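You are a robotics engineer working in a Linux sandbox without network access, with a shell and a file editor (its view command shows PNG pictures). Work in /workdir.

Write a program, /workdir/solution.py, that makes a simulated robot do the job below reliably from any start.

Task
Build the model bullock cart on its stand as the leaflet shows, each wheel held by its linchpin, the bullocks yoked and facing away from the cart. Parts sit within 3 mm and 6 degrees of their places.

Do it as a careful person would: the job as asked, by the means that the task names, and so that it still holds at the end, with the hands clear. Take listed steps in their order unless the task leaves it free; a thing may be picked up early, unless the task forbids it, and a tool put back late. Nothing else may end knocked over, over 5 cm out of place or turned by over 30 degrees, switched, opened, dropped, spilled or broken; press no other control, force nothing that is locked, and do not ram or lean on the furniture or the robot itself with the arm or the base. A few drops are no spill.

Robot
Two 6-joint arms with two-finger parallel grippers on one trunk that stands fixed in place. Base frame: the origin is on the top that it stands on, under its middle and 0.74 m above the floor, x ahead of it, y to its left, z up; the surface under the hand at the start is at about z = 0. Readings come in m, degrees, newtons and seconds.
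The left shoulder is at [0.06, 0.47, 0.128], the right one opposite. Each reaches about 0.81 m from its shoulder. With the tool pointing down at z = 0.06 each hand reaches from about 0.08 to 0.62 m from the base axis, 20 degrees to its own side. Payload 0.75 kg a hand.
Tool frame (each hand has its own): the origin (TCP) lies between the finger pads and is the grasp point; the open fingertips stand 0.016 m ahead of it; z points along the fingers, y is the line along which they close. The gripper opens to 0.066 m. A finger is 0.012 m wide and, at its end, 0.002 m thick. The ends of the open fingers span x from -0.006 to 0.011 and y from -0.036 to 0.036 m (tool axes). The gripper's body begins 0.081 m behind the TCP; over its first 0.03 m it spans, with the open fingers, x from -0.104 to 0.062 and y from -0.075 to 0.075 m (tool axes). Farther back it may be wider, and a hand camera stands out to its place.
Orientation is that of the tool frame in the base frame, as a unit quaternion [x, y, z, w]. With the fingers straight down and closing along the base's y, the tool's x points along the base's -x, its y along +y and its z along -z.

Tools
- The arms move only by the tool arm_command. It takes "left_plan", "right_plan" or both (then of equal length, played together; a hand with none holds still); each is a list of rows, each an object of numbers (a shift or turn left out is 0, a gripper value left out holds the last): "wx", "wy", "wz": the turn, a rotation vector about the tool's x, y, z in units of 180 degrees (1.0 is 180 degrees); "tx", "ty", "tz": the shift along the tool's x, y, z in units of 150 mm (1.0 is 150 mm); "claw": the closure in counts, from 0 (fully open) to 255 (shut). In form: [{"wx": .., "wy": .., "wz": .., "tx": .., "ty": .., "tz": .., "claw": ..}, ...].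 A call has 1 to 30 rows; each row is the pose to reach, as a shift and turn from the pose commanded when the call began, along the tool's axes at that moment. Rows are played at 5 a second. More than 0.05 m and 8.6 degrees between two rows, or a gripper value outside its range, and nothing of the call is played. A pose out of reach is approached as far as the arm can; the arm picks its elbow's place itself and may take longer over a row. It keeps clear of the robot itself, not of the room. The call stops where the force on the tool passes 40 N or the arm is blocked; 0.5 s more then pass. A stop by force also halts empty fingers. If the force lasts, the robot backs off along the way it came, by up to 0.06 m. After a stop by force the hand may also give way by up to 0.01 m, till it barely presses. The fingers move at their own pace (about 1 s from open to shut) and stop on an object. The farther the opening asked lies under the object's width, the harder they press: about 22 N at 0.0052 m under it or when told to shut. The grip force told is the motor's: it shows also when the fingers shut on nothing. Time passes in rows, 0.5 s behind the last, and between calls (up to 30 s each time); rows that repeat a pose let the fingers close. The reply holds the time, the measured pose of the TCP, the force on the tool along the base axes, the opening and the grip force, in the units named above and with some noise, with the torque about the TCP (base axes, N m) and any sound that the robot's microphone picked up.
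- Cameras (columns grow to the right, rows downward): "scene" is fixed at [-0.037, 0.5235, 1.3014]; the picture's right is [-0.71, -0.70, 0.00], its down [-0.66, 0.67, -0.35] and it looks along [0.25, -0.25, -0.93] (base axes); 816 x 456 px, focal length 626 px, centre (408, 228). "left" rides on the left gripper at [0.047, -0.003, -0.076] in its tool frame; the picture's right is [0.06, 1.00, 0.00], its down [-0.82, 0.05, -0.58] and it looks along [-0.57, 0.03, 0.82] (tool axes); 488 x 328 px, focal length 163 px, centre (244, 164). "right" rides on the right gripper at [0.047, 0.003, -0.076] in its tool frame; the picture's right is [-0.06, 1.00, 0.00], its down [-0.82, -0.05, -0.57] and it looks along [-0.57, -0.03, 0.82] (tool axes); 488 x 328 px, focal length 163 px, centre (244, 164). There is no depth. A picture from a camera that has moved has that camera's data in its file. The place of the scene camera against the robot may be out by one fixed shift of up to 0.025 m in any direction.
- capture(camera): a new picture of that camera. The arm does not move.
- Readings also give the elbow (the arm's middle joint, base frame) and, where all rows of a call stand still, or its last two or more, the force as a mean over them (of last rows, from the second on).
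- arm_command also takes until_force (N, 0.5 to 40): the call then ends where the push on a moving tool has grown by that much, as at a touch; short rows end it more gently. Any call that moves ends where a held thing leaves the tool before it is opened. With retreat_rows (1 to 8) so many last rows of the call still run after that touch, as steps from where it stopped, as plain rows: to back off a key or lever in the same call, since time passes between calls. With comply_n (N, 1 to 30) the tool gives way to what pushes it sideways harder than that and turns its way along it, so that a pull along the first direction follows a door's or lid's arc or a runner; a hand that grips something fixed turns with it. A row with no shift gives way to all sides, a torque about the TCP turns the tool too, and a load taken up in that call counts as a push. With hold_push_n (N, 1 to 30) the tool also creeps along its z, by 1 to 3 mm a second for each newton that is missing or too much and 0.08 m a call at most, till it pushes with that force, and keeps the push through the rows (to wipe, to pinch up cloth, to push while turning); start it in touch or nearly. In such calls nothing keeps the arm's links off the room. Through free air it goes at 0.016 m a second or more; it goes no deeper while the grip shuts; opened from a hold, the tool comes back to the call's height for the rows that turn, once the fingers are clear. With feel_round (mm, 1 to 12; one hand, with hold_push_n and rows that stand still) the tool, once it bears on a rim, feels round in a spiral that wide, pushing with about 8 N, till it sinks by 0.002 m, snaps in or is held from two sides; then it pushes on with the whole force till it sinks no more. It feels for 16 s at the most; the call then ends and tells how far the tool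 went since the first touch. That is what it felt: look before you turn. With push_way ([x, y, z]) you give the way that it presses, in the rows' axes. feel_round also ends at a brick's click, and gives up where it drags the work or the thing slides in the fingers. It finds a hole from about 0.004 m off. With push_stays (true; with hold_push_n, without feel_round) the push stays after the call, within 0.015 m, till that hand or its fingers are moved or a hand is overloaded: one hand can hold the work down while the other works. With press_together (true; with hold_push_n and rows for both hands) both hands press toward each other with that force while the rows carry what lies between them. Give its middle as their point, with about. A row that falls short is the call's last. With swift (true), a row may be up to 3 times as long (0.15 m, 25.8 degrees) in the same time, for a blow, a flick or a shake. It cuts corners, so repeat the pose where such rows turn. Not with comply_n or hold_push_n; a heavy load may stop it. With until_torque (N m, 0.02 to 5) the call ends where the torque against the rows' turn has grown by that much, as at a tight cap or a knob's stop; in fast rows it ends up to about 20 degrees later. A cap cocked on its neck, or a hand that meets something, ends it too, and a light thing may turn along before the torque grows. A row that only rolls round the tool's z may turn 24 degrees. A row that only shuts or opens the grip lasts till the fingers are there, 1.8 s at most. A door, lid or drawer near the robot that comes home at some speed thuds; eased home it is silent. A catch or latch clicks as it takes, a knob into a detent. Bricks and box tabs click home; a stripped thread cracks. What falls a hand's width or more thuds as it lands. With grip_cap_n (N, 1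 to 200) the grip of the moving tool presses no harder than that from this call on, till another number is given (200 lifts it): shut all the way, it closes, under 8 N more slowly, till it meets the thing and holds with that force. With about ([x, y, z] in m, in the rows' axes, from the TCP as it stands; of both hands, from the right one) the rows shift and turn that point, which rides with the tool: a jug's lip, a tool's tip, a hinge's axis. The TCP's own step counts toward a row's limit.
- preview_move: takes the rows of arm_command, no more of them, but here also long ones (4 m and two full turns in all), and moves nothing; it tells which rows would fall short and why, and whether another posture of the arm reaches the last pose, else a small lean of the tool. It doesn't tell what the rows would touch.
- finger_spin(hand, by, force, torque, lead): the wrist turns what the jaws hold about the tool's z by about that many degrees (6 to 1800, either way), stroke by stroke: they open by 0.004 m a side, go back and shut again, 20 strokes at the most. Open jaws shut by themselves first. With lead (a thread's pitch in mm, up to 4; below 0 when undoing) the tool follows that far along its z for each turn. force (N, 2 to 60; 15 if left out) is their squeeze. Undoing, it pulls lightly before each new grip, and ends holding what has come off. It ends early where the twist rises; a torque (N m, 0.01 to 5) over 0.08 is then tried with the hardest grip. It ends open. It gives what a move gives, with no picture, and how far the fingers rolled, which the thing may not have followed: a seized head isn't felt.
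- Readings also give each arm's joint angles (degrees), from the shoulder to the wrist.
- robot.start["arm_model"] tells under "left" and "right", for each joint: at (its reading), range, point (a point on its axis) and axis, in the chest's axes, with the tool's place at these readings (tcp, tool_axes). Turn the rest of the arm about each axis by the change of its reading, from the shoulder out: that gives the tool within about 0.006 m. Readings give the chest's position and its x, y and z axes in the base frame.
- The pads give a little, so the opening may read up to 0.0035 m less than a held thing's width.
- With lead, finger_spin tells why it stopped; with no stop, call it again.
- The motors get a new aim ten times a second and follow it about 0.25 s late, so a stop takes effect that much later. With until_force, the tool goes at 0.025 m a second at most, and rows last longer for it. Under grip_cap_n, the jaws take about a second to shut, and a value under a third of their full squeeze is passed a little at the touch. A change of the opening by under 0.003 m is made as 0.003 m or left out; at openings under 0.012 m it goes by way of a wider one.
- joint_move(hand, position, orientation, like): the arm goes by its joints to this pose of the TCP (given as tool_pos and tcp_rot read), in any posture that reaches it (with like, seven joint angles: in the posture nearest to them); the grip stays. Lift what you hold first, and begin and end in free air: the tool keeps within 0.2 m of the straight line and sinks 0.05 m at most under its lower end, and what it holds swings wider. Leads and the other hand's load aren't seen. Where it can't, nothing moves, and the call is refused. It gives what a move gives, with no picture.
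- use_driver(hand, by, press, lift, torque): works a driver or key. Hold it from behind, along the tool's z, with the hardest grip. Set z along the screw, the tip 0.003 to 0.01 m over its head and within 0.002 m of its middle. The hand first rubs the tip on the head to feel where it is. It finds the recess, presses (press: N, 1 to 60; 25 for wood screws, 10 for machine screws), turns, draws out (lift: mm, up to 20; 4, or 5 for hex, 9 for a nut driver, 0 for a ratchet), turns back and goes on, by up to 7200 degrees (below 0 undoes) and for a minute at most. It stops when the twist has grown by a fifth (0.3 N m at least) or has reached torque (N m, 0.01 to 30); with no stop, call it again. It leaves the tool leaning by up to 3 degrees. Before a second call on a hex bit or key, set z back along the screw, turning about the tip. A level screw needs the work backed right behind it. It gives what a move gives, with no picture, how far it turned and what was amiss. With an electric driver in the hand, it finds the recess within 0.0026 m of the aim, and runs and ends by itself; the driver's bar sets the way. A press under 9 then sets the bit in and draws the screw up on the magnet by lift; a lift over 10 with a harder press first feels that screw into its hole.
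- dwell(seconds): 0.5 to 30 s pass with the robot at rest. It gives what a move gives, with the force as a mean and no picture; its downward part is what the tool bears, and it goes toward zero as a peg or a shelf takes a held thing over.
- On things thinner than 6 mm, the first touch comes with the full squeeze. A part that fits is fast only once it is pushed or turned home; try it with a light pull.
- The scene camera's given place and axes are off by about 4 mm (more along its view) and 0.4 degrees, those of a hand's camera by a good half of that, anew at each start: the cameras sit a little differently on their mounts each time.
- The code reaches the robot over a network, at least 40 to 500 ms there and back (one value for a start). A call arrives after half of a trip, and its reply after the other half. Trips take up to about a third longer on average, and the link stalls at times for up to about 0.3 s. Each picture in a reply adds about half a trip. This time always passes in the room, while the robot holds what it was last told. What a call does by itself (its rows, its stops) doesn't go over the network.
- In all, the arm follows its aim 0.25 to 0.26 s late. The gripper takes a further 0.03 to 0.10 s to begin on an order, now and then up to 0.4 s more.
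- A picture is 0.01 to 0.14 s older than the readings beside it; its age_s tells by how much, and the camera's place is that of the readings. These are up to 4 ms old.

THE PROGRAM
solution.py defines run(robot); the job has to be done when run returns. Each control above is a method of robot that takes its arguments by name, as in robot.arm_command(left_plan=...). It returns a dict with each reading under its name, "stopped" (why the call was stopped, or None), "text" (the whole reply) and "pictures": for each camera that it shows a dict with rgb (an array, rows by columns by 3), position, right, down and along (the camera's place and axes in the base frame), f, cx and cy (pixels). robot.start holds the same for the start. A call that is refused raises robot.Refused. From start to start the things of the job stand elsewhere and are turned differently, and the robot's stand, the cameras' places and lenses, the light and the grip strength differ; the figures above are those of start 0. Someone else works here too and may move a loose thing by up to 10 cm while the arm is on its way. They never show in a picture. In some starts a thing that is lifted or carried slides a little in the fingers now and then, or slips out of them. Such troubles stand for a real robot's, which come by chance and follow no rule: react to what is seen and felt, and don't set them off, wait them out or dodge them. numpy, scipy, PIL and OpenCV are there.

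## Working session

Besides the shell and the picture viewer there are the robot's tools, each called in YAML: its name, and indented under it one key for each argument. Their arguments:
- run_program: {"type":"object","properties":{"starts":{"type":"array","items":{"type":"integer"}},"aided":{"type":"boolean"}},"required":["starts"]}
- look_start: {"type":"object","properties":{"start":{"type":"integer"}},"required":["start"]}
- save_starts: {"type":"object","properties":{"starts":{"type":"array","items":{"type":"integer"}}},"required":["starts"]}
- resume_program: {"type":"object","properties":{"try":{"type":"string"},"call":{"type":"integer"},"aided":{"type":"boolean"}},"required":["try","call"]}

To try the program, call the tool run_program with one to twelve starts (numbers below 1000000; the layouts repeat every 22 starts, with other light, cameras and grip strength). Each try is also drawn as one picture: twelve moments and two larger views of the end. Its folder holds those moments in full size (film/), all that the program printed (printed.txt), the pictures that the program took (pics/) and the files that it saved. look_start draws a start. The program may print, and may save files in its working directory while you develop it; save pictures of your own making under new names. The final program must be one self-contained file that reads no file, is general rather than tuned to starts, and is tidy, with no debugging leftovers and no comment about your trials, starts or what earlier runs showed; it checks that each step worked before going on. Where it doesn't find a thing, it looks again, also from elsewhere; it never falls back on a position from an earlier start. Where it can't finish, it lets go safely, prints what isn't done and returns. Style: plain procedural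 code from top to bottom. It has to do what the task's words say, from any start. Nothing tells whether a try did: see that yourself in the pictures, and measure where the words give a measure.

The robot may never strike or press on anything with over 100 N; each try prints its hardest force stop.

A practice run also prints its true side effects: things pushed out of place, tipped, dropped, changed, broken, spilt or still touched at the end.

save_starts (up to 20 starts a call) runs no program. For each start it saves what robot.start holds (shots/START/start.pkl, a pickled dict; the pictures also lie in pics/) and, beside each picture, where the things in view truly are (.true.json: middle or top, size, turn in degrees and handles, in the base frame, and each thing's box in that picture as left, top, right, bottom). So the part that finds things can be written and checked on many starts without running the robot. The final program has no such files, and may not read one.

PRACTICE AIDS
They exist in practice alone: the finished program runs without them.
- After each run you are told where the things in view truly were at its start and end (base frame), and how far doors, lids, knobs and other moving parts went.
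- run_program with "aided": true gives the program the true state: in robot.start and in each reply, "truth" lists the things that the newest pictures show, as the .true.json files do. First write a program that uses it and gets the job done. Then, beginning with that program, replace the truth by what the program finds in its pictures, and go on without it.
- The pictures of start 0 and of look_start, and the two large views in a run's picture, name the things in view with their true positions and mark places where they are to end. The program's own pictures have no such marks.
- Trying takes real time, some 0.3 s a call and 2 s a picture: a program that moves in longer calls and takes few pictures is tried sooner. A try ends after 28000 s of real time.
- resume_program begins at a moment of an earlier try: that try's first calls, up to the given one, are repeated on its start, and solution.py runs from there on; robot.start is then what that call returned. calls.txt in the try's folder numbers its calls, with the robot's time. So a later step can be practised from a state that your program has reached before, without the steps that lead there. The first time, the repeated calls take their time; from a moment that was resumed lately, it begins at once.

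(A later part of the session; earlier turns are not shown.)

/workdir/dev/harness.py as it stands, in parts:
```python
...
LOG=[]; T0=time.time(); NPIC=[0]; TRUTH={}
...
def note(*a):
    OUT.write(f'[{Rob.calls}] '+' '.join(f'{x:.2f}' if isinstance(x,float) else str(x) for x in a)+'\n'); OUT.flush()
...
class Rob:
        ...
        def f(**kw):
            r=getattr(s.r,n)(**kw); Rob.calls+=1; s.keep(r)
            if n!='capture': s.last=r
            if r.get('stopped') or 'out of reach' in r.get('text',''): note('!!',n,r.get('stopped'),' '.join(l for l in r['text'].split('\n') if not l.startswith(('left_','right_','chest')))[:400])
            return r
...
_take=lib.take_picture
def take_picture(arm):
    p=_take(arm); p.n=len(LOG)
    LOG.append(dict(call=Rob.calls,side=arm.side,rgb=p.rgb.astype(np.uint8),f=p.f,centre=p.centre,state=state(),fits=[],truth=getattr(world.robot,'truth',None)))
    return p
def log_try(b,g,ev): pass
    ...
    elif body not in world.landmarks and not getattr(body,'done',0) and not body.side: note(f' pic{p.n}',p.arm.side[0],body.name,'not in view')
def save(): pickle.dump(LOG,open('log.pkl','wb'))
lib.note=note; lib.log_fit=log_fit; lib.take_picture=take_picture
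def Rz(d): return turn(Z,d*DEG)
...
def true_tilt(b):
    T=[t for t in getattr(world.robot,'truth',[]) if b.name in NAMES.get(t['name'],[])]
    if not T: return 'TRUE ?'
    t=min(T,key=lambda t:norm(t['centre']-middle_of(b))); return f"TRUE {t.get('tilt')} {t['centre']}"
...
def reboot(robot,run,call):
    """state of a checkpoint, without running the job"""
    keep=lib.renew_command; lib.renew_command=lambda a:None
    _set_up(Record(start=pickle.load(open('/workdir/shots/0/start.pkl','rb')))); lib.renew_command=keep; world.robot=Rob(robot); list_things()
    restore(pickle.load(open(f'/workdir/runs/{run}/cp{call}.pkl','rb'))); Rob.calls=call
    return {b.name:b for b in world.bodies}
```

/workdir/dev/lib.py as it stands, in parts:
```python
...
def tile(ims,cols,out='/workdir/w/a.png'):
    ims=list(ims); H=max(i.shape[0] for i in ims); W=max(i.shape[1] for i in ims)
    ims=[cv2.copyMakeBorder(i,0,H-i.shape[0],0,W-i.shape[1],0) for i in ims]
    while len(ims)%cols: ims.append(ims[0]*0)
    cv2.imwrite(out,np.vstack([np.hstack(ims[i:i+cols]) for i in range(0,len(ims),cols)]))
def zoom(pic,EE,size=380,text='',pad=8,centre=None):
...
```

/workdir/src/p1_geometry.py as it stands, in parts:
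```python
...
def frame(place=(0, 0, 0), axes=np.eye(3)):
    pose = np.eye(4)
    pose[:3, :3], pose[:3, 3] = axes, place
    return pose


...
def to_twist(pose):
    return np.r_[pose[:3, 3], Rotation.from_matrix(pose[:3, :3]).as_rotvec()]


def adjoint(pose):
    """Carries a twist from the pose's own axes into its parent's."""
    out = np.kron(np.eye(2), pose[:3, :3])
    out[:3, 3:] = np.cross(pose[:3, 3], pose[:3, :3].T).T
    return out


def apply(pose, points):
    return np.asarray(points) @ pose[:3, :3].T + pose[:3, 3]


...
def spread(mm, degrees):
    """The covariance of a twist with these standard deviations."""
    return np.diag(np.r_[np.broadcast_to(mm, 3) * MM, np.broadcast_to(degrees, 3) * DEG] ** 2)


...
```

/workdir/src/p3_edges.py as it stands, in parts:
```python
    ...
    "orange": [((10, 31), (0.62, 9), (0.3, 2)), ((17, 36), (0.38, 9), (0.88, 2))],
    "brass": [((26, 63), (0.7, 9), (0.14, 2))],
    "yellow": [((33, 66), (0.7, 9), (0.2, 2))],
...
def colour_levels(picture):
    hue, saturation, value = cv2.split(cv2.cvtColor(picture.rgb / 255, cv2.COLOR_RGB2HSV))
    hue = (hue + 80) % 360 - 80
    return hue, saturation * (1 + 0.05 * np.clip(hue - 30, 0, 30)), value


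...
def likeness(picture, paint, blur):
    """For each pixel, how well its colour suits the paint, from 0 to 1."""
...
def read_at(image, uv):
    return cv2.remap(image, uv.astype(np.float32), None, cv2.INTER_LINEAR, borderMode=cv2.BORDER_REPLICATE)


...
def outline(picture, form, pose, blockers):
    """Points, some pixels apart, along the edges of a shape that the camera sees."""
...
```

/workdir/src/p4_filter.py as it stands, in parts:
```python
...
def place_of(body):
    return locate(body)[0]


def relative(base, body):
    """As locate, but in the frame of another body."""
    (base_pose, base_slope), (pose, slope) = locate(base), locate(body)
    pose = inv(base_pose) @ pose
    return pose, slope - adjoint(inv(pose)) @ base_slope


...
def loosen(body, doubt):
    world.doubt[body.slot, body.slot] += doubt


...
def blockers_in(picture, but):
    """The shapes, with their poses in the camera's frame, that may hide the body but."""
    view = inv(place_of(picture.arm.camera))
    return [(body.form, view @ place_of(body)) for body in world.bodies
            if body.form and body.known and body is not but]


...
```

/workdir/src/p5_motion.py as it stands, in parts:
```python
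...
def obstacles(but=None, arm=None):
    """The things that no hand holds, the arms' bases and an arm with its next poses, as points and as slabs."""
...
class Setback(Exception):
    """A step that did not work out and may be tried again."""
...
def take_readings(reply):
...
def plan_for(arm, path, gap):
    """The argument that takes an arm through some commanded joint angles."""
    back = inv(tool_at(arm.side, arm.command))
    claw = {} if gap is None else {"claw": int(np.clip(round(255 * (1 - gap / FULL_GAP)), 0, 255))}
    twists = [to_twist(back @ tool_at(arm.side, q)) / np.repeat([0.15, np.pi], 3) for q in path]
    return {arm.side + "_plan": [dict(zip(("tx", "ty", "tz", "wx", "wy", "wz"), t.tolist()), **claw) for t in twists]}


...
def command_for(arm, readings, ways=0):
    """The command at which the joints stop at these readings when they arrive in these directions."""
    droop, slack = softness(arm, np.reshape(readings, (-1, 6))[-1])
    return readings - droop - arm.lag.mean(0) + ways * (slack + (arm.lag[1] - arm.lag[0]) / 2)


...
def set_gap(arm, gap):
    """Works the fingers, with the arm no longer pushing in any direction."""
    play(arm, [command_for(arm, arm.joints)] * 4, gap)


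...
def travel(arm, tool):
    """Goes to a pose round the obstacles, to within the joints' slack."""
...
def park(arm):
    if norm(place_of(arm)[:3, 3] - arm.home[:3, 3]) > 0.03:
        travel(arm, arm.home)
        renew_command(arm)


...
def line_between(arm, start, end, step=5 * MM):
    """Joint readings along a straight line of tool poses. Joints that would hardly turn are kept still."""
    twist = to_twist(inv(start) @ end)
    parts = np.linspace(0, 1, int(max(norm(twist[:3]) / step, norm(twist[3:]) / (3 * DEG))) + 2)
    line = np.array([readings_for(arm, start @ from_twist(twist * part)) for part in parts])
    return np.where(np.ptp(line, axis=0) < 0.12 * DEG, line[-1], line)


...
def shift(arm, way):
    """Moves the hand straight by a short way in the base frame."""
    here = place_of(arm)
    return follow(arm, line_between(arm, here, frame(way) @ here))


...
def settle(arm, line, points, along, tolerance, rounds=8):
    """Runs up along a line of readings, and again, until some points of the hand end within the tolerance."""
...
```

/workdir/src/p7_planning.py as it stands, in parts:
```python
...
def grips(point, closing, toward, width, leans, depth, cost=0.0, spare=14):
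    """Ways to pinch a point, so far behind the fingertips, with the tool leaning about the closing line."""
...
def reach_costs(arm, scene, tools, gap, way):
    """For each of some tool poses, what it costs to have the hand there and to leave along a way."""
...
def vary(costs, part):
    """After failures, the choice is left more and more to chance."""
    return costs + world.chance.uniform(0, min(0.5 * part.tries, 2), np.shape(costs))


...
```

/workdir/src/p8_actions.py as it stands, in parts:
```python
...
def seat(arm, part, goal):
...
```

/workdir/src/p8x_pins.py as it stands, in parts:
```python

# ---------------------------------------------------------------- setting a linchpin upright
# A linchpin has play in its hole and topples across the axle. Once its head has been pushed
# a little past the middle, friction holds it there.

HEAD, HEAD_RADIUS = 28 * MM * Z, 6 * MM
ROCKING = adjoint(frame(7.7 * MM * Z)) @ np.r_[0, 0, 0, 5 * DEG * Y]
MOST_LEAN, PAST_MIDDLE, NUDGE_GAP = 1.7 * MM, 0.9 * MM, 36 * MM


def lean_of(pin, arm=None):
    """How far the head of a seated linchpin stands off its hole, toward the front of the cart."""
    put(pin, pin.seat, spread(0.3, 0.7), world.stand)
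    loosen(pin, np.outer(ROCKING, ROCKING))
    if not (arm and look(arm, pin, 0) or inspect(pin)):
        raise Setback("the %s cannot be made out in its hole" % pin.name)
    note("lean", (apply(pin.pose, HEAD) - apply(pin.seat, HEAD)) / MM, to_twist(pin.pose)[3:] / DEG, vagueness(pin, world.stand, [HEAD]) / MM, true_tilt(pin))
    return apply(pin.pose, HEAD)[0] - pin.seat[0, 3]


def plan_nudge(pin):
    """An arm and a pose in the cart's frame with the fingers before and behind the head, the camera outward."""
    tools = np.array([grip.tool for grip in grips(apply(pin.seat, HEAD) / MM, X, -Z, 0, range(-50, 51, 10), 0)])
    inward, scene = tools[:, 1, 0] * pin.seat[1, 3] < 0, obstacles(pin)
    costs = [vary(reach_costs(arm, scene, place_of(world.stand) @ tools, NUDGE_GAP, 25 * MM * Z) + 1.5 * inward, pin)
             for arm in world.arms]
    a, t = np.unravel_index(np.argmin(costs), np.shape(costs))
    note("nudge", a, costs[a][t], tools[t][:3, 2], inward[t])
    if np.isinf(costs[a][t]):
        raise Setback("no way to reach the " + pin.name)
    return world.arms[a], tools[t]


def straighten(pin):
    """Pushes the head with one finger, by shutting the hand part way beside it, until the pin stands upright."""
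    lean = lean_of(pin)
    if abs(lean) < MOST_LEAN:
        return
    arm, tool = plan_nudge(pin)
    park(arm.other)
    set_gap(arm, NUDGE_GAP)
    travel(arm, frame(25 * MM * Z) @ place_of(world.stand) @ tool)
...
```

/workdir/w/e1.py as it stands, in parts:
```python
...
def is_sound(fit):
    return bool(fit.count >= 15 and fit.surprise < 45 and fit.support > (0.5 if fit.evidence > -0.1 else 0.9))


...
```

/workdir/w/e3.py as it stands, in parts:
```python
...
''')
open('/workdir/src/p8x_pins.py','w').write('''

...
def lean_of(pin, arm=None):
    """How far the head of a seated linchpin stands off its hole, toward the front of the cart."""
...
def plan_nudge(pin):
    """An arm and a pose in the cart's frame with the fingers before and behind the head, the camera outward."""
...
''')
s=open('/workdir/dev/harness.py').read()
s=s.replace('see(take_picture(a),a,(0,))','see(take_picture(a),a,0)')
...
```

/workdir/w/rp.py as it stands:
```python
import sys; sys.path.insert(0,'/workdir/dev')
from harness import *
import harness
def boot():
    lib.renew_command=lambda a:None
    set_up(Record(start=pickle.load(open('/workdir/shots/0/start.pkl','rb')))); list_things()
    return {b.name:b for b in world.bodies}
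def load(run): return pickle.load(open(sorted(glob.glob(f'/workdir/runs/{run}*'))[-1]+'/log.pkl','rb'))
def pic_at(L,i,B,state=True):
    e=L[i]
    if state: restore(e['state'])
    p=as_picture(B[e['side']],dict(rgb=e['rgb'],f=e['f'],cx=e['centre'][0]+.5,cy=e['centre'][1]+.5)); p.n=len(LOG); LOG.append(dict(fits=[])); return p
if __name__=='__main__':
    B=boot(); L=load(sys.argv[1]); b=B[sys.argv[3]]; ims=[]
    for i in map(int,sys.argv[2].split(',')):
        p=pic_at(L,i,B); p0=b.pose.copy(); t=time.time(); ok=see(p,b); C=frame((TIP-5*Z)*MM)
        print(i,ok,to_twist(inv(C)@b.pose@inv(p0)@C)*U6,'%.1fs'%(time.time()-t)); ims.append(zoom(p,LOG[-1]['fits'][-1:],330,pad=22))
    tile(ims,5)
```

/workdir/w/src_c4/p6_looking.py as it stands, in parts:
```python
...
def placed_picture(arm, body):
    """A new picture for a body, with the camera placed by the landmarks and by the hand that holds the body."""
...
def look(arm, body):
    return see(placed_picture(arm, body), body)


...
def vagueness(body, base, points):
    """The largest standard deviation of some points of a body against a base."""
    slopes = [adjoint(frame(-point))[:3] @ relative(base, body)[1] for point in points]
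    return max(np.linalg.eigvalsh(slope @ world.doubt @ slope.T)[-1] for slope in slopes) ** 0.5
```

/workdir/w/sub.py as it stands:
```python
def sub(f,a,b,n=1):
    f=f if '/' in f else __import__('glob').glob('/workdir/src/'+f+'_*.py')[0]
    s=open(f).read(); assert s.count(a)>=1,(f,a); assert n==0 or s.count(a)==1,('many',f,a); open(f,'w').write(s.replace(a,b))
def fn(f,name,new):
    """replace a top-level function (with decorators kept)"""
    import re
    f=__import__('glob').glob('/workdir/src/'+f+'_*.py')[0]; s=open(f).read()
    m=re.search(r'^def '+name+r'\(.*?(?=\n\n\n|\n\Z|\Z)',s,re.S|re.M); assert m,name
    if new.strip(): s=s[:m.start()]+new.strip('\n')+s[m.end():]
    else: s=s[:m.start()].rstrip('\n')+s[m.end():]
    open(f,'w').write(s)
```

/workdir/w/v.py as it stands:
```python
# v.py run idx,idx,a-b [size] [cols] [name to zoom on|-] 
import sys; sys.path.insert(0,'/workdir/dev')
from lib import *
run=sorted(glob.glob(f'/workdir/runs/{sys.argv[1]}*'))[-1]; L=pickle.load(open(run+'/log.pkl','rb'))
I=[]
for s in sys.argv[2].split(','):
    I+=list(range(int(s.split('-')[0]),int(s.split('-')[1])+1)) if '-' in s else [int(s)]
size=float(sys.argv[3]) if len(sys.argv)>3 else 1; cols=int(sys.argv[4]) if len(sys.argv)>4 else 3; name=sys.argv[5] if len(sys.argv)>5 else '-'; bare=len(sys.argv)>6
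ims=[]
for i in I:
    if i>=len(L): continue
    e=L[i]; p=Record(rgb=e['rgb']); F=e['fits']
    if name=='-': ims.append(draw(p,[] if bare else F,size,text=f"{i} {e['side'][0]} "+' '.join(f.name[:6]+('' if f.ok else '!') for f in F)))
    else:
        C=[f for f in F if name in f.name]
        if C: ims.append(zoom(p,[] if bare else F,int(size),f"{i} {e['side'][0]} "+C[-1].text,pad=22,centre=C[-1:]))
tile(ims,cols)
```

```bash
cd /workdir; grep -v settle runs/024_start0/notes.txt | cut -c1-150
```

```text
[262] views left left linchpin 45 45 12.06 (np.float64(0.1094036229720252), np.float64(0.16940362297202521))
[264] lean [-1.98 -0.   -0.11] [-0.   -5.53  0.  ] 0.50 TRUE 8 [0.398, 0.144, 0.068]
[264] nudge 0 0.75 [ 0.   -0.17 -0.98] False
[283] CAGE side -1.00 d 0.90 off 0.53 gap 12.60 12.70
[284] lean [ 0.05  0.21 -0.13] [-0.12  0.3  -0.  ] 0.31 TRUE 2 [0.397, 0.144, 0.068]
[286] lean [ 0.11  0.26 -0.16] [-0.17  0.53 -0.  ] 0.31 TRUE 2 [0.397, 0.144, 0.068]
[288] views left left linchpin 45 45 12.08 (np.float64(0.1094036229720252), np.float64(0.16940362297202521))
```

```bash
cd /workdir; cat runs/024_start0/notes.txt | cut -c1-150 | grep settle; python3 - <<'E'
import sys; sys.path.insert(0,'/workdir/w')
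from rp import *
L=load('024')
for i,e in enumerate(L): print(i,e['call'],[f.text for f in e['fits'] if 'pin' in f.name],[t['tilt'] for t in e['truth'] if 'pin' in t['name']])
E
python3 w/v.py 024 5-12 300 4 pin
```

```text
[268] settle 0 0.60 [-0.04  0.05 -0.11 -0.05  0.06 -0.06] [ 1.  1.  1.  1. -1. -1.]
[269] settle 1 0.86 [ 0.12  0.13 -0.17 -0.05  0.27  0.02] [ 1.  1.  1.  1. -1. -1.]
[270] settle 2 0.46 [ 0.04  0.01  0.18 -0.02 -0.3   0.09] [ 1.  1.  1.  1. -1. -1.]
[271] settle 3 1.39 [-0.24  0.08 -0.19  0.17  0.12 -0.05] [ 1.  1.  1.  0. -1. -1.]
[273] settle 0 1.18 [ 0.1  -0.18  0.17  0.09 -0.12  0.13] [ 1.  1.  1.  1. -1. -1.]
[274] settle 1 0.77 [-0.06  0.23 -0.31 -0.07  0.29  0.  ] [ 1.  1.  1.  1. -1. -1.]
[275] settle 2 0.83 [ 0.02 -0.27  0.57 -0.25 -0.68  0.17] [ 1.  1.  1.  1. -1. -1.]
[276] settle 3 0.46 [-0.03 -0.12  0.21 -0.05 -0.22 -0.06] [ 1.  1.  1.  1. -1. -1.]
[278] settle 0 1.09 [-0.06  0.12 -0.16  0.23 -0.09 -0.04] [ 1.  1.  1.  0. -1. -1.]
[279] settle 1 0.65 [ 0.05  0.02 -0.14 -0.    0.3   0.21] [ 1.  1.  1.  1. -1. -1.]
[280] settle 2 0.38 [-0.18 -0.02  0.16  0.31 -0.14 -0.33] [ 1.  1.  1.  0. -1. -1.]
[281] settle 3 1.25 [-0.01 -0.08 -0.01  0.31  0.19 -0.32] [ 1.  1.  1.  1. -1. -1.]
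0 264 ['left linchpin n46 s0.91 m0.58 e0.6 x1'] [90, 8]
1 267 [] [90, 8]
2 272 [] [90, 8]
3 277 [] [90, 8]
4 282 [] [90, 8]
5 284 ['left linchpin n42 s0.76 m0.48 e-0.0 x1'] [90, 2]
6 286 ['left linchpin n57 s0.90 m0.57 e0.7 x1'] [90, 2]
7 288 ['left linchpin n34 s0.58 m0.38 e-0.8 x1'] [90, 2]
8 290 ['left linchpin n32 s0.72 m0.45 e-0.3 x1'] [90, 2]
```

View /workdir/w/a.png

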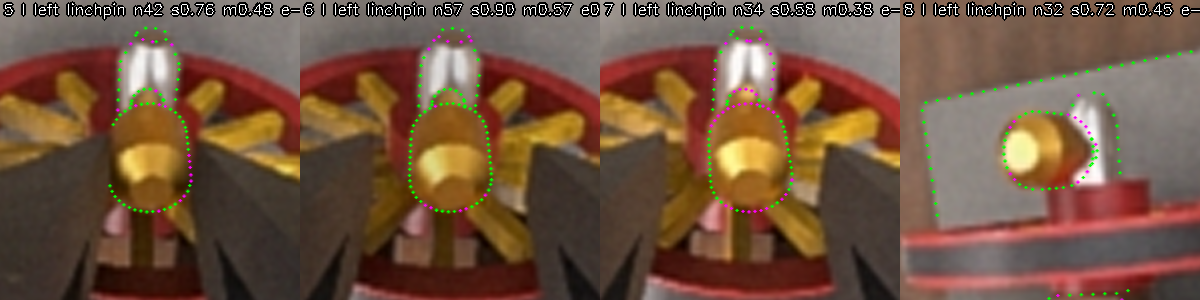

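```bash
cd /workdir; python3 - <<'E'
import sys; sys.path.insert(0,'/workdir/w')
from rp import *
harness.note=lambda *a:None
B=boot(); L=load('024'); pin=B['left linchpin']; ims=[]
for i in (5,6,7,8):
    e=L[i]; print(i,[f.text for f in e['fits']], e['state']['bodies']['left']['joints']/DEG)
    S=[f for f in e['fits'] if f.name=='stand'][0]; P=[f for f in e['fits'] if 'pin' in f.name][0]
    print(to_twist(inv(pin.seat)@inv(S.pose)@P.pose)*U6)
    p=pic_at(L,i,B); ims.append(zoom(p,[],400,pad=12,centre=[P]))
    p.rgb=np.dstack([likeness(p,'brass',0)*255]*3); ims.append(zoom(p,[P],400,pad=12))
tile(ims[::2]+ims[1::2],4)
E
```

```text
5 ['stand n456 s0.95 m0.80 e7.5 x1', 'first board n94 s1.00 m0.88 e4.1 x0', 'left linchpin n42 s0.76 m0.48 e-0.0 x1'] [ -44.99   29.15  -16.04    2.16   84.73 -142.49]
[-0.07  0.2  -0.15 -0.14  0.28 -0.03]
6 ['stand n466 s0.96 m0.81 e7.7 x0', 'first board n95 s1.00 m0.85 e3.9 x0', 'second board n19 s1.00 m0.86 e1.2 x0', 'left linchpin n57 s0.90 m0.57 e0.7 x1'] [ -44.99   29.17  -16.11    2.16   84.78 -142.49]
[-0.19  0.23 -0.18 -0.21  0.54 -0.02]
7 ['stand n411 s0.83 m0.71 e5.9 x3', 'first board n94 s1.00 m0.75 e2.9 x0', 'second board n19 s1.00 m0.91 e1.4 x0', 'left linchpin n34 s0.58 m0.38 e-0.8 x1'] [ -44.99   29.17  -16.11    2.16   84.78 -142.49]
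[-0.45  0.09 -0.01 -0.05  2.92  0.01]
8 ['stand n355 s0.94 m0.77 e6.2 x2', 'first board n179 s0.81 m0.53 e1.2 x1', 'second board n70 s0.99 m0.92 e3.7 x0', 'left linchpin n32 s0.72 m0.45 e-0.3 x1'] [ -47.46   -1.     25.76   14.11   38.52 -142.68]
[-0.47 -0.02 -0.03  0.07  3.98 -0.  ]
```

View /workdir/w/a.png

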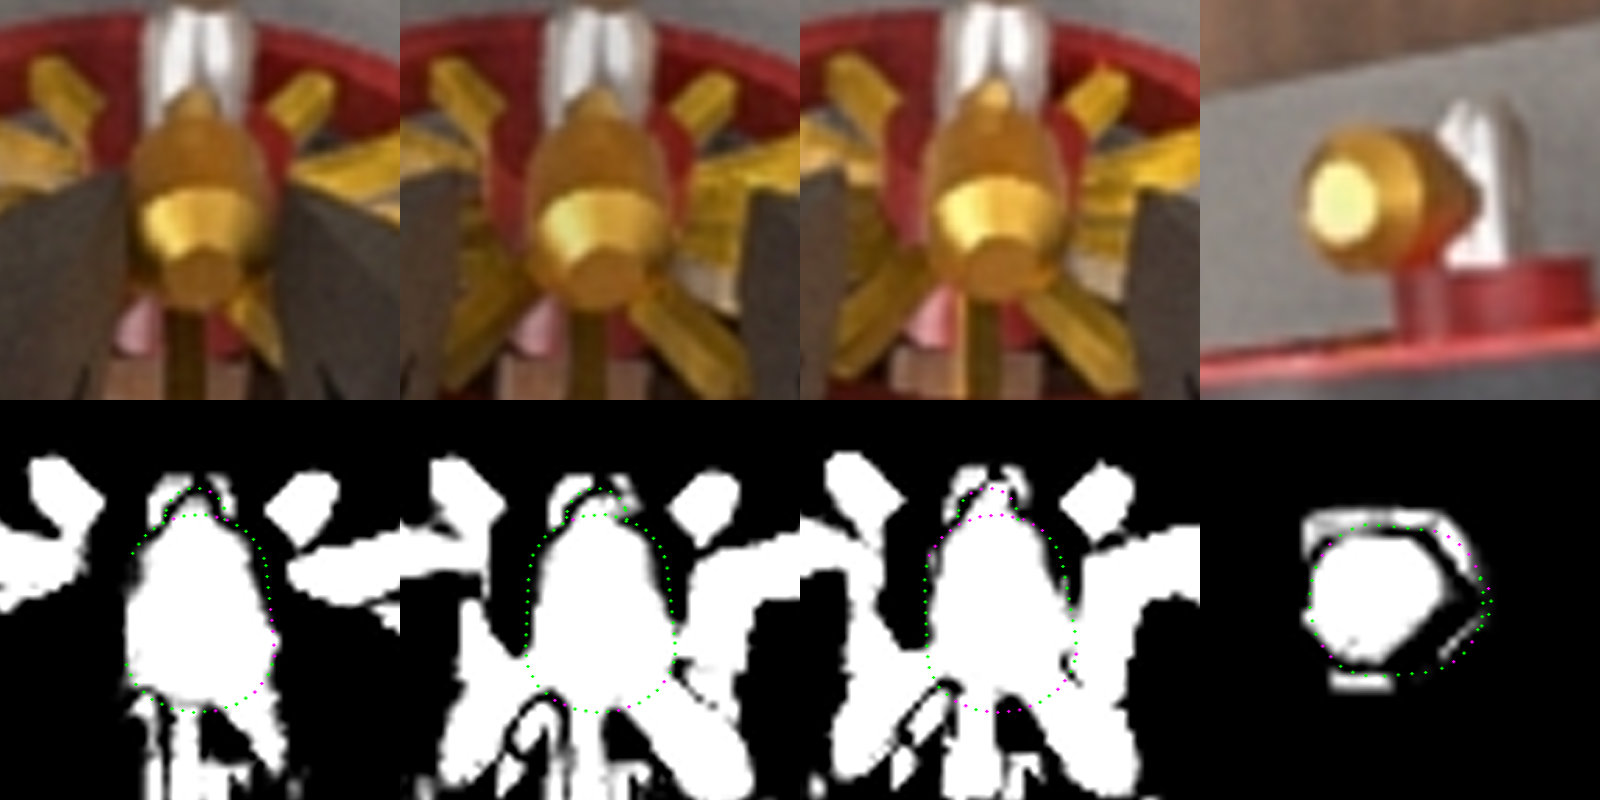

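```bash
cd /workdir; cat > w/col2.py <<'E'
import sys; sys.path.insert(0,'/workdir/w')
from rp import *
harness.note=lambda *a:None
B=boot()
for run in sys.argv[1:]:
    L=load(run); I=[];O=[]
    for i,e in enumerate(L):
        for f in e['fits']:
            if 'pin' in f.name and f.good.mean()>.75 and len(f.uv)>35:
                p=pic_at(L,i,B); E=outline(p,PIN,f.pose,blockers_in(p,B[f.name])); H=colour_levels(p); k=E.outer
                if k.sum()<5: continue
                for s,A in((-1.5,I),(1.5,O)): A.append(np.stack([read_at(h,(E.uv+s*E.normal)[k][:,None])[:,0] for h in H],1))
    I=np.vstack(I);O=np.vstack(O); print(run,len(I))
    for n,A in(('in',I),('out',O)):
        h=np.histogram2d(A[:,0],A[:,1],[[-80,8,14,18,22,26,30,63,280],[0,.5,.6,.7,.8,9]])[0]/len(A)*100; print(n,np.round(h.T).astype(int).tolist())
E
python3 w/col2.py 022_start0 022_start4 023
```

```text
022_start0 7626
in [[0, 0, 0, 0, 0, 1, 5, 0], [0, 0, 0, 0, 1, 1, 3, 0], [0, 0, 0, 0, 1, 4, 6, 0], [0, 0, 0, 0, 1, 4, 15, 0], [0, 0, 0, 0, 1, 2, 54, 0]]
out [[1, 1, 2, 6, 13, 12, 33, 0], [0, 0, 0, 0, 2, 3, 6, 0], [0, 0, 0, 0, 1, 1, 4, 0], [0, 0, 0, 0, 0, 1, 3, 0], [0, 1, 1, 0, 0, 0, 5, 0]]
022_start4 8402
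in [[0, 0, 0, 0, 0, 0, 7, 0], [0, 0, 0, 0, 0, 1, 3, 0], [0, 0, 0, 0, 0, 1, 5, 0], [0, 0, 0, 0, 0, 1, 11, 0], [0, 0, 0, 0, 0, 1, 69, 0]]
out [[0, 0, 0, 1, 9, 9, 34, 0], [0, 0, 0, 0, 1, 3, 18, 0], [0, 0, 0, 0, 0, 1, 7, 0], [0, 1, 0, 0, 0, 0, 4, 0], [0, 1, 0, 0, 0, 0, 7, 0]]
023 902
in [[0, 0, 0, 0, 0, 0, 0, 0], [0, 0, 0, 0, 0, 0, 0, 0], [0, 0, 0, 0, 1, 10, 6, 0], [0, 0, 0, 0, 1, 12, 20, 0], [0, 0, 0, 0, 0, 3, 45, 0]]
out [[2, 5, 6, 6, 7, 4, 3, 0], [1, 3, 2, 1, 1, 0, 1, 0], [0, 2, 1, 1, 0, 0, 1, 0], [1, 6, 1, 1, 1, 1, 1, 0], [1, 6, 2, 2, 3, 2, 24, 0]]
```

```bash
cd /workdir; python3 - <<'E'
import sys; sys.path.insert(0,'/workdir/w')
from sub import *
sub('p3','"brass": [((26, 63), (0.7, 9), (0.14, 2))]','"brass": [((23, 63), (0.65, 9), (0.14, 2))]')
sub('p6','fit.support > (0.5 if fit.evidence > -0.1 else 0.9))','fit.support > max(0.5, 0.48 - 0.55 * fit.evidence))')
E
cat > solution.py <<'E'
import sys; sys.path.insert(0,'/workdir/dev')
from harness import *
def run(robot):
  try:
    B=reboot(robot,'022_start0',262); pin=B['left linchpin']; stand=world.stand
    lean=lean_of(pin); arm,tool=plan_nudge(pin); set_gap(arm,24*MM)
    travel(arm, frame(25 * MM * Z) @ place_of(stand) @ tool); placed_picture(arm,pin)
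    def L():
        put(pin, pin.seat, spread(0.3, 0.7), world.stand); loosen(pin, np.outer(ROCKING, ROCKING))
        ok=look(arm,pin,0); x=apply(pin.pose, HEAD)[0] - pin.seat[0, 3]
        return x,'%.2f/%.1f%s T%s'%(x/MM,to_twist(pin.pose)[4]/DEG,'' if ok else '?',true_tilt(pin).split()[1])
    def go(d):
        beside = place_of(stand) @ frame(d * MM * X) @ tool
        settle(arm, line_between(arm, frame(15 * MM * Z) @ beside, beside), FINGERTIPS, .3, .5 * MM, 2)
    rng=np.random.default_rng(0)
    for k in range(26):
        d=rng.uniform(-.6,2.1); g=(12.5,12.5,11,13.5)[k%4]
        if abs(lean)<2.3*MM:
            set_gap(arm,30*MM); go(3*(-1)**k); set_gap(arm,16*MM); set_gap(arm,24*MM); lean=L()[0]
        side=np.sign(lean); go(-side*d); placed_picture(arm,pin)
        off = side * (pin.seat[0, 3] - apply(relative(stand, arm)[0], FINGERTIPS)[0, 0])
        set_gap(arm,g*MM); gap=arm.gap; a=L()[1]
        set_gap(arm,24*MM); lean,b=L(); c=''
        if abs(lean)<2.3*MM: world.robot.dwell(seconds=15); lean,c=L()
        note('CAGE side',int(side),'off',off/MM,'gap',gap/MM,a,'|',b,'|',c)
  finally: save()
E
```

```text
(no output)
```

resume_program:
  try: "022_start0"
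  call: 262
  aided: true

```text
start 0: the program ran to its end; ended at 982 s after 223 calls; force stops 0; side effects: none; picture: runs/025_start0/film.png
truly, at the start (base frame, m): cart stand middle [0.328, 0.199, 0.04], turned -86.0 degrees; cart wheel middle [0.405, 0.525, 0.044], turned 0.0 degrees; brass linchpin middle [0.191, 0.578, 0.006], turned 168.0 degrees; cart side rail middle [0.416, -0.087, 0.026], turned -91.0 degrees; cart wheel middle [0.405, 0.45, 0.044], turned 0.0 degrees; brass linchpin middle [0.265, 0.47, 0.023], turned -90.0 degrees; cart side rail middle [0.415, -0.142, 0.026], turned -91.0 degrees; white toy bullock middle [0.394, 0.37, 0.047], turned -90.0 degrees; black toy bullock middle [0.417, -0.027, 0.047], turned -91.0 degrees; cart bed middle [0.354, 0.04, 0.035], turned -91.0 degrees; cart yoke middle [0.266, -0.088, 0.027], turned -91.0 degrees; cart body board middle [0.347, -0.04, 0.011], turned -91.0 degrees; cart leaflet middle [0.607, 0.179, 0.133], turned -91.0 degrees; green cloth middle [0.388, -0.278, 0.024], its own corners [[0.387, -0.268, 0.001], [0.304, -0.326, 0.002], [0.439, -0.246, 0.033], [0.515, -0.295, 0.001]], 17% lying open; cart wheel board middle [0.345, 0.45, 0.007], turned -90.0 degrees; yellow plug middle [0.259, -0.392, 0.02], turned -90.0 degrees
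truly, at the end (base frame, m): cart stand middle [0.328, 0.199, 0.04], turned -86.0 degrees; cart wheel middle [0.396, 0.16, 0.057], turned 4.0 degrees; brass linchpin middle [0.191, 0.578, 0.006], turned 168.0 degrees; cart side rail middle [0.416, -0.087, 0.026], turned -91.0 degrees; cart wheel middle [0.39, 0.248, 0.057], turned -176.0 degrees; brass linchpin middle [0.396, 0.144, 0.068], turned -165.0 degrees; cart side rail middle [0.415, -0.142, 0.026], turned -91.0 degrees; white toy bullock middle [0.394, 0.37, 0.047], turned -90.0 degrees; black toy bullock middle [0.417, -0.027, 0.047], turned -91.0 degrees; cart bed middle [0.354, 0.04, 0.035], turned -91.0 degrees; cart yoke middle [0.266, -0.088, 0.027], turned -91.0 degrees; green peg doll middle [0.183, 0.403, 0.021], turned -133.0 degrees; yellow plug middle [0.259, -0.434, 0.02], turned -90.0 degrees; yellow plug middle [0.259, -0.392, 0.02], turned -90.0 degrees; green plug middle [0.259, -0.476, 0.02], turned -90.0 degrees; cart leaflet middle [0.607, 0.179, 0.133], turned -91.0 degrees
```

```bash
cd /workdir; grep CAGE runs/025_start0/notes.txt | sort -k6 -g | cut -c1-150
```

```text
[367] CAGE side 1 off -1.90 gap 13.90 2.19/6.0 T6 | 2.68/7.4 T8 | 
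[299] CAGE side -1 off -0.96 gap 11.50 -0.37/-1.0 T1 | -2.76/-7.7 T8 | 
[389] CAGE side -1 off -0.69 gap 12.70 -0.76/-1.7 T1 | -2.77/-7.7 T8 | 
[448] CAGE side -1 off -0.24 gap 12.50 -0.57/-1.2 T1 | -2.71/-7.6 T8 | 
[441] CAGE side -1 off -0.17 gap 12.50 -0.42/-0.9 T0 | -2.76/-7.6 T8 | 
[305] CAGE side -1 off -0.10 gap 13.70 -0.78/-2.0 T1 | -2.79/-7.8 T8 | 
[402] CAGE side 1 off -0.05 gap 13.70 0.96/2.3 T1 | 2.76/7.7 T8 | 
[293] CAGE side 0 off -0.00 gap 12.70 -0.23/-0.4 T1 | -2.72/-7.5 T8 | 
[435] CAGE side -1 off 0.01 gap 13.70 -0.45/-1.1 T0 | -2.60/-7.3 T8 | 
[423] CAGE side -1 off 0.15 gap 11.50 0.14/0.3 T0 | -1.37/-3.9 T5 | -1.34/-4.0 T5
[354] CAGE side -1 off 0.18 gap 12.70 -0.27/-0.5 T1 | -2.78/-7.8 T8 | 
[415] CAGE side -1 off 0.51 gap 12.70 -0.28/-0.4 T1 | -2.74/-7.6 T8 | 
[281] CAGE side 1 off 0.66 gap 12.70 -0.63/-2.0 T3 | -0.57/-1.7 T3 | -0.58/-1.8 T3
[409] CAGE side 1 off 0.78 gap 12.70 -0.39/-1.1 T2 | -2.54/-7.0 T8 | 
[455] CAGE side -1 off 0.79 gap 10.80 0.70/1.8 T1 | 2.73/7.7 T8 | 
[326] CAGE side -1 off 0.84 gap 10.80 0.85/2.1 T2 | 2.59/7.3 T8 | 
[341] CAGE side -1 off 0.87 gap 12.70 0.64/1.8 T3 | 0.60/1.7 T3 | 0.64/1.8 T3
[485] CAGE side -1 off 1.24 gap 12.70 1.38/3.8 T5 | 1.64/4.6 T5 | 1.26/3.9 T5
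[395] CAGE side -1 off 1.34 gap 11.80 1.24/3.2 T2 | 2.76/7.7 T8 | 
[476] CAGE side 1 off 1.36 gap 12.70 -1.47/-4.2 T5 | -2.71/-7.6 T8 | 
[376] CAGE side 1 off 1.52 gap 12.70 -1.34/-4.0 T4 | -1.43/-4.1 T5 | -1.32/-3.8 T5
[464] CAGE side 1 off 1.65 gap 13.90 -1.18/-3.3 T5 | -1.48/-4.3 T5 | 0.00/0.0? T5
[311] CAGE side -1 off 1.76 gap 12.50 1.43/4.0 T4 | 2.72/7.6 T8 | 
[318] CAGE side 1 off 1.80 gap 12.50 -1.64/-4.6 T5 | -2.67/-7.5 T8 | 
[360] CAGE side -1 off 1.80 gap 11.80 1.47/3.8 T3 | 2.79/7.8 T8 | 
[333] CAGE side 1 off 2.48 gap 13.90 -2.44/-6.8 T7 | -2.70/-7.5 T8 | 
```

```bash
cd /workdir; cat > solution.py <<'E'
import sys; sys.path.insert(0,'/workdir/dev')
from harness import *
def run(robot):
  try:
    B=reboot(robot,'022_start0',262); pin=B['left linchpin']; stand=world.stand
    lean=lean_of(pin); arm,tool=plan_nudge(pin); set_gap(arm,24*MM)
    travel(arm, frame(25 * MM * Z) @ place_of(stand) @ tool); placed_picture(arm,pin)
    def L():
        put(pin, pin.seat, spread(0.3, 0.7), world.stand); loosen(pin, np.outer(ROCKING, ROCKING))
        ok=look(arm,pin,0); x=apply(pin.pose, HEAD)[0] - pin.seat[0, 3]
        return x,'%.2f/%.1f%s T%s'%(x/MM,to_twist(pin.pose)[4]/DEG,'' if ok else '?',true_tilt(pin).split()[1])
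    def go(d,n=2):
        beside = place_of(stand) @ frame(d * MM * X) @ tool
        line=line_between(arm, frame(15 * MM * Z) @ beside, beside)
        for _ in range(n):
            settle(arm, line, FINGERTIPS, .3, .5 * MM, 1)
            if abs(apply(relative(stand, arm)[0], FINGERTIPS)[0, 0]-pin.seat[0,3]-d*MM)<.4*MM: break
    def shut(g,cap,n):
        r=world.robot.arm_command(**plan_for(arm,[command_for(arm,arm.joints)]*n,g),grip_cap_n=cap); arm.command=command_for(arm,arm.joints); take_readings(r); return r
    rng=np.random.default_rng(0)
    for k in range(54):
        d=rng.uniform(.6,1.4); g,cap=((0,1),(12.15,200),(12.4,2))[k%3]
        if abs(lean)<2.3*MM:
            set_gap(arm,30*MM); go(3*(-1)**k,1); set_gap(arm,16*MM); set_gap(arm,24*MM); lean=L()[0]
        side=np.sign(lean); go(-side*d,5); placed_picture(arm,pin)
        off = side * (pin.seat[0, 3] - apply(relative(stand, arm)[0], FINGERTIPS)[0, 0])
        r=shut(g*MM,cap,10); gap=arm.gap; a=L()[1]
        shut(24*MM,200,4); lean,b=L()
        note('CAGE',g,cap,'side',int(side),'off',off/MM,'gap',gap/MM,'F',r['left_finger_force'],a,'|',b)
  finally: save()
E
```

```text
(no output)
```

resume_program:
  try: "022_start0"
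  call: 262
  aided: true

```text
start 0: the program ran to its end; ended at 1444 s after 513 calls; force stops 0; side effects: none; picture: runs/026_start0/film.png
truly, at the start (base frame, m): cart stand middle [0.328, 0.199, 0.04], turned -86.0 degrees; cart wheel middle [0.405, 0.525, 0.044], turned 0.0 degrees; brass linchpin middle [0.191, 0.578, 0.006], turned 168.0 degrees; cart side rail middle [0.416, -0.087, 0.026], turned -91.0 degrees; cart wheel middle [0.405, 0.45, 0.044], turned 0.0 degrees; brass linchpin middle [0.265, 0.47, 0.023], turned -90.0 degrees; cart side rail middle [0.415, -0.142, 0.026], turned -91.0 degrees; white toy bullock middle [0.394, 0.37, 0.047], turned -90.0 degrees; black toy bullock middle [0.417, -0.027, 0.047], turned -91.0 degrees; cart bed middle [0.354, 0.04, 0.035], turned -91.0 degrees; cart yoke middle [0.266, -0.088, 0.027], turned -91.0 degrees; cart body board middle [0.347, -0.04, 0.011], turned -91.0 degrees; cart leaflet middle [0.607, 0.179, 0.133], turned -91.0 degrees; green cloth middle [0.388, -0.278, 0.024], its own corners [[0.387, -0.268, 0.001], [0.304, -0.326, 0.002], [0.439, -0.246, 0.033], [0.515, -0.295, 0.001]], 17% lying open; cart wheel board middle [0.345, 0.45, 0.007], turned -90.0 degrees; yellow plug middle [0.259, -0.392, 0.02], turned -90.0 degrees
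truly, at the end (base frame, m): cart stand middle [0.328, 0.199, 0.04], turned -86.0 degrees; cart wheel middle [0.396, 0.16, 0.057], turned 4.0 degrees; brass linchpin middle [0.191, 0.578, 0.006], turned 168.0 degrees; cart side rail middle [0.416, -0.087, 0.026], turned -91.0 degrees; cart wheel middle [0.39, 0.248, 0.057], turned -176.0 degrees; brass linchpin middle [0.395, 0.144, 0.068], turned -165.0 degrees; cart side rail middle [0.415, -0.142, 0.026], turned -91.0 degrees; white toy bullock middle [0.394, 0.37, 0.047], turned -90.0 degrees; black toy bullock middle [0.417, -0.027, 0.047], turned -91.0 degrees; cart bed middle [0.354, 0.04, 0.035], turned -91.0 degrees; cart yoke middle [0.266, -0.088, 0.027], turned -91.0 degrees; green peg doll middle [0.183, 0.403, 0.021], turned -133.0 degrees; yellow plug middle [0.259, -0.434, 0.02], turned -90.0 degrees; yellow plug middle [0.259, -0.392, 0.02], turned -90.0 degrees; green plug middle [0.259, -0.476, 0.02], turned -90.0 degrees; cart leaflet middle [0.607, 0.179, 0.133], turned -91.0 degrees
```

```bash
cd /workdir; grep CAGE runs/026_start0/notes.txt | sort -k3,3g -k8,8g | cut -d' ' -f3- | cut -c1-150
```

```text
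0 1 side 1 off 0.10 gap 11.50 F 2.50 -0.09/-0.2 T0 | -2.77/-7.7 T8
0 1 side -1 off 0.23 gap 11.50 F 2.00 0.08/0.2 T2 | 0.40/1.2 T2
0 1 side 1 off 0.39 gap 11.50 F 2.00 -0.32/-0.5 T1 | -2.68/-7.6 T8
0 1 side -1 off 0.61 gap 11.50 F 2.20 0.63/1.5 T0 | 2.57/7.3 T8
0 1 side 1 off 0.62 gap 11.50 F 2.40 -0.29/-0.6 T0 | -2.80/-7.8 T8
0 1 side 1 off 0.62 gap 11.50 F 2.00 -0.63/-1.5 T1 | -2.65/-7.4 T8
0 1 side -1 off 0.67 gap 11.50 F 2.40 1.00/2.8 T1 | 2.88/8.0 T8
0 1 side 1 off 0.77 gap 11.50 F 2.50 -0.71/-1.8 T1 | -2.75/-7.6 T8
0 1 side -1 off 0.90 gap 11.50 F 2.50 0.96/2.6 T2 | 2.73/7.7 T8
0 1 side 1 off 1.09 gap 11.50 F 2.10 -0.67/-1.6 T1 | -2.80/-7.8 T8
0 1 side 1 off 1.10 gap 11.50 F 2.20 -0.72/-1.8 T1 | -2.68/-7.5 T8
0 1 side 1 off 1.12 gap 11.50 F 1.40 -0.96/-2.4 T1 | -2.73/-7.6 T8
0 1 side 1 off 1.13 gap 11.50 F 1.90 -0.58/-1.4 T1 | -2.70/-7.7 T8
0 1 side 1 off 1.15 gap 11.50 F 2.10 -0.75/-1.8 T1 | -2.74/-7.8 T8
0 1 side 1 off 1.16 gap 11.50 F 2.50 -0.64/-1.4 T1 | -2.72/-7.6 T8
0 1 side 1 off 1.22 gap 11.50 F 2.20 -1.25/-3.2 T2 | -2.68/-7.6 T8
0 1 side -1 off 1.24 gap 11.50 F 2.30 0.84/2.0 T1 | 2.57/7.2 T8
0 1 side -1 off 1.25 gap 11.80 F 2.70 1.37/3.8 T4 | 2.45/6.6 T8
12.15 200 side -1 off 0.03 gap 12.50 F 0.10 -0.37/-0.9 T1 | -2.73/-7.6 T8
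12.15 200 side -1 off 0.33 gap 12.50 F 0.00 0.55/1.5 T3 | 0.53/1.8 T3
12.15 200 side -1 off 0.53 gap 12.50 F 0.10 0.46/1.5 T3 | 0.27/1.0 T3
12.15 200 side -1 off 0.70 gap 12.50 F 0.00 0.78/2.2 T3 | 1.38/3.9 T5
12.15 200 side 1 off 0.84 gap 11.80 F 0.20 -0.63/-1.5 T1 | -2.65/-7.3 T8
12.15 200 side 1 off 0.96 gap 12.50 F 0.00 -0.61/-1.9 T3 | -1.33/-3.8 T5
12.15 200 side -1 off 1.00 gap 12.50 F 0.10 0.93/2.7 T4 | 1.23/3.6 T4
12.15 200 side -1 off 1.01 gap 12.50 F 0.10 1.00/2.8 T4 | 1.31/3.8 T5
12.15 200 side 1 off 1.02 gap 12.50 F 0.00 -0.99/-2.8 T4 | -0.98/-2.7 T4
12.15 200 side 1 off 1.24 gap 12.50 F 0.20 -1.10/-3.3 T4 | -1.46/-4.2 T5
12.15 200 side -1 off 1.24 gap 12.50 F 0.00 1.37/3.6 T4 | 2.53/7.0 T8
12.15 200 side -1 off 1.25 gap 12.50 F 0.10 1.20/3.3 T4 | 1.69/4.9 T5
12.15 200 side -1 off 1.35 gap 12.50 F 0.10 1.50/4.1 T4 | 2.71/7.7 T8
12.15 200 side -1 off 1.38 gap 12.50 F 0.00 1.21/3.4 T4 | 2.82/8.0 T8
12.15 200 side -1 off 1.49 gap 12.50 F 0.10 1.47/4.0 T4 | 2.73/7.7 T8
12.15 200 side 1 off 1.54 gap 12.50 F 0.10 -1.08/-3.1 T4 | -2.68/-7.5 T8
12.15 200 side 1 off 1.61 gap 12.50 F 0.10 -1.34/-3.9 T4 | -2.80/-7.8 T8
12.15 200 side -1 off 1.64 gap 12.50 F 0.10 1.79/4.9 T6 | 2.46/6.8 T8
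12.40 2 side 0 off 0.00 gap 13.70 F 0.00 0.44/1.1 T1 | 2.72/7.6 T8
12.40 2 side 1 off 0.44 gap 13.70 F 0.10 0.44/1.3 T0 | 2.71/7.4 T8
12.40 2 side 1 off 0.49 gap 13.70 F 0.10 0.33/0.9 T0 | 2.68/7.4 T8
12.40 2 side 1 off 0.65 gap 13.70 F 0.00 -0.63/-2.1 T3 | -0.64/-1.9 T3
12.40 2 side -1 off 0.76 gap 13.70 F 0.00 1.36/3.7 T4 | 1.29/3.6 T4
12.40 2 side 1 off 0.83 gap 13.70 F 0.10 0.08/-0.0 T1 | 2.86/8.1 T8
12.40 2 side -1 off 0.88 gap 13.70 F 0.00 0.71/2.0 T4 | 0.92/2.7 T4
12.40 2 side -1 off 0.89 gap 13.70 F 0.00 1.49/4.1 T5 | 1.55/4.3 T5
12.40 2 side 1 off 0.98 gap 13.70 F 0.00 -1.11/-2.8 T5 | -1.25/-3.5 T5
12.40 2 side 1 off 0.99 gap 13.70 F 0.10 -1.13/-3.0 T5 | -1.31/-3.9 T5
12.40 2 side 1 off 1.01 gap 13.70 F 0.00 -0.42/-1.2 T3 | -0.49/-1.5 T3
12.40 2 side 1 off 1.04 gap 13.70 F 0.10 -1.06/-3.4 T4 | -1.28/-3.7 T4
12.40 2 side -1 off 1.18 gap 13.70 F 0.10 0.67/1.9 T3 | 0.83/2.4 T3
12.40 2 side -1 off 1.25 gap 13.70 F 0.00 0.53/1.6 T3 | 0.81/2.4 T3
12.40 2 side -1 off 1.36 gap 11.50 F 1.50 1.18/3.3 T1 | 2.95/8.2 T8
12.40 2 side 1 off 1.38 gap 13.70 F 0.10 -0.93/-2.8 T4 | -0.89/-2.6 T4
12.40 2 side -1 off 1.40 gap 13.70 F 0.10 0.61/1.9 T3 | 0.94/2.7 T3
12.40 2 side 1 off 1.53 gap 13.70 F 0.10 -1.05/-3.0 T4 | -1.08/-3.1 T4
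```

```bash
cd /workdir; ls runs/022_start0/pics | wc -l; ls runs/022_start0/pics | head -12; ls runs/022_start0/pics | tail -4; du -sh runs runs/022_start0 runs/022_start0/*.pkl | sort -h | tail -4; df -h /workdir | tail -1; free -m; nproc; python3 - <<'E'
import sys; sys.path.insert(0,'/workdir/w')
from rp import *
L=load('022_start0'); print(len(L),L[0]['call'],L[1]['call'],L[-1]['call'])
E
```

```text
1172
000_left.json
000_left.png
000_right.json
000_right.png
000_scene.json
000_scene.png
005_left.json
005_left.png
007_left.json
007_left.png
009_right.json
009_right.png
997_left.json
997_left.png
999_left.json
999_left.png
2.6G	runs
/dev/vda        252G  4.6G   77G   6% /
               total        used        free      shared  buff/cache   available
Mem:            3984         335        3185          13         693        3648
Swap:              0           0           0
2
583 4 6 1505
```

```bash
cd /workdir; cat > w/e4.py <<'E'
import sys; sys.path.insert(0,'/workdir/w')
from sub import *
sub('/workdir/dev/harness.py',"rgb=p.rgb.astype(np.uint8),","")
sub('/workdir/dev/harness.py',"    p=_take(arm); p.n=len(LOG)\n","    p=_take(arm); p.n=len(LOG)\n    with open('rgb.bin','ab') as f: f.write(p.rgb.astype(np.uint8).tobytes())\n")
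sub('/workdir/dev/harness.py',"def save(): pickle.dump(LOG,open('log.pkl','wb'))","def save():\n    import resource; note('END real %.0f cpu %.0f rss %d MB'%(time.time()-T0,time.process_time(),resource.getrusage(0).ru_maxrss/1e3)); pickle.dump(LOG,open('log.pkl','wb'))")
open('/workdir/dev/lib.py','a').write('''
def load(run):
    d=sorted(glob.glob(f'/workdir/runs/{run}')or glob.glob(f'/workdir/runs/{run}*'))[-1]; L=pickle.load(open(d+'/log.pkl','rb'))
    if L and 'rgb' not in L[0]:
        M=np.memmap(d+'/rgb.bin',np.uint8,'r').reshape(-1,328,488,3)
        for e,m in zip(L,M): e['rgb']=m
    return L
''')
sub('/workdir/w/rp.py',"def load(run): return pickle.load(open(sorted(glob.glob(f'/workdir/runs/{run}*'))[-1]+'/log.pkl','rb'))\n","")
sub('/workdir/w/v.py',"run=sorted(glob.glob(f'/workdir/runs/{sys.argv[1]}*'))[-1]; L=pickle.load(open(run+'/log.pkl','rb'))","L=load(sys.argv[1])")
open('/workdir/src/p8x_pins.py','w').write('''

# ---------------------------------------------------------------- setting a linchpin upright
# A linchpin has play in its hole and topples across the axle. Once its head has been eased
# a little past the middle, friction holds it there.

HEAD = 28 * MM * Z
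ROCKING = adjoint(frame(7.7 * MM * Z)) @ np.r_[0, 0, 0, 5 * DEG * Y]
MOST_LEAN, PAST_MIDDLE = 1.8 * MM, 1.1 * MM
ROUND_HEAD, CLEAR_OF_HEAD = 12.6 * MM, 26 * MM


def lean_of(arm, pin):
    """How far the head of a seated linchpin stands off its hole, toward the front of the cart."""
    for _ in range(3):
        put(pin, pin.seat, spread(0.3, 0.7), world.stand)
        loosen(pin, np.outer(ROCKING, ROCKING))
        if look(arm, pin, 0):
            note("lean", (apply(pin.pose, HEAD) - apply(pin.seat, HEAD)) / MM, vagueness(pin, world.stand, [HEAD]) / MM, true_tilt(pin))
            return apply(pin.pose, HEAD)[0] - pin.seat[0, 3]
    raise Setback("the %s cannot be made out in its hole" % pin.name)


def plan_nudge(pin):
    """An arm and a pose in the cart's frame with the fingers before and behind the head, the camera outward."""
    tools = np.array([grip.tool for grip in grips(apply(pin.seat, HEAD) / MM, X, -Z, 0, range(-50, 51, 10), 0)])
    inward, scene = tools[:, 1, 0] * pin.seat[1, 3] < 0, obstacles(pin)
    costs = [reach_costs(arm, scene, place_of(world.stand) @ tools, CLEAR_OF_HEAD, 25 * MM * Z) for arm in world.arms]
    costs = vary(np.array(costs) + 1.5 * inward, pin)
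    a, t = np.unravel_index(costs.argmin(), costs.shape)
    note("nudge", a, costs[a][t], tools[t][:3, 2], inward[t])
    if np.isinf(costs.min()):
        raise Setback("no way to reach the " + pin.name)
    return world.arms[a], tools[t]


def nudge(arm, pin, tool, side):
    """Shuts the fingers gently, and not quite, round a place just past the middle from the side the head leans to."""
    for _ in range(6):
        beside = place_of(world.stand) @ frame(-side * PAST_MIDDLE * X) @ tool
        settle(arm, line_between(arm, frame(15 * MM * Z) @ beside, beside), FINGERTIPS, 1, 1, 1)
        off = apply(relative(world.stand, arm)[0], FINGERTIPS)[0] - apply(pin.seat, HEAD)
        if abs(off[0] + side * PAST_MIDDLE) < 0.45 * MM and norm(off) < 3 * MM:
            set_gap(arm, ROUND_HEAD, GENTLE)
            note("caged", off / MM, arm.gap / MM)
            set_gap(arm, CLEAR_OF_HEAD)
            return


def straighten(pin):
    """Tells whether a seated linchpin stands upright, after nudging it if need be."""
    arm, tool = plan_nudge(pin)
    park(arm.other)
    set_gap(arm, CLEAR_OF_HEAD)
    travel(arm, frame(22 * MM * Z) @ place_of(world.stand) @ tool)
    try:
        for attempt in range(8):
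            lean = lean_of(arm, pin)
            if abs(lean) < MOST_LEAN:
                return True
            nudge(arm, pin, tool, np.sign(lean))
        return False
    finally:
        shift(arm, 25 * MM * Z * (attempt > 0))
''')
E
python3 w/e4.py; grep -n "set_gap\|def play\|plan_for" src/*.py
```

```text
src/p5_motion.py:105:def plan_for(arm, path, gap):
src/p5_motion.py:113:def play(arm, corners, gap=None):
src/p5_motion.py:119:            reply = world.robot.arm_command(**plan_for(arm, piece, gap))
src/p5_motion.py:153:    return "no clear posture" not in world.robot.preview_move(**plan_for(arm, path, gap))["text"]
src/p5_motion.py:156:def set_gap(arm, gap):
src/p6x_search.py:206:            set_gap(arm, gap)
src/p8_actions.py:42:    set_gap(arm, opening(grip))
src/p8_actions.py:57:        set_gap(arm, 0)
src/p8_actions.py:60:            set_gap(arm, opening(grip))
src/p8_actions.py:72:    set_gap(arm, arm.gap + LET_GO + 1 * MM)
src/p8x_pins.py:44:            set_gap(arm, ROUND_HEAD, GENTLE)
src/p8x_pins.py:46:            set_gap(arm, CLEAR_OF_HEAD)
src/p8x_pins.py:54:    set_gap(arm, CLEAR_OF_HEAD)
```

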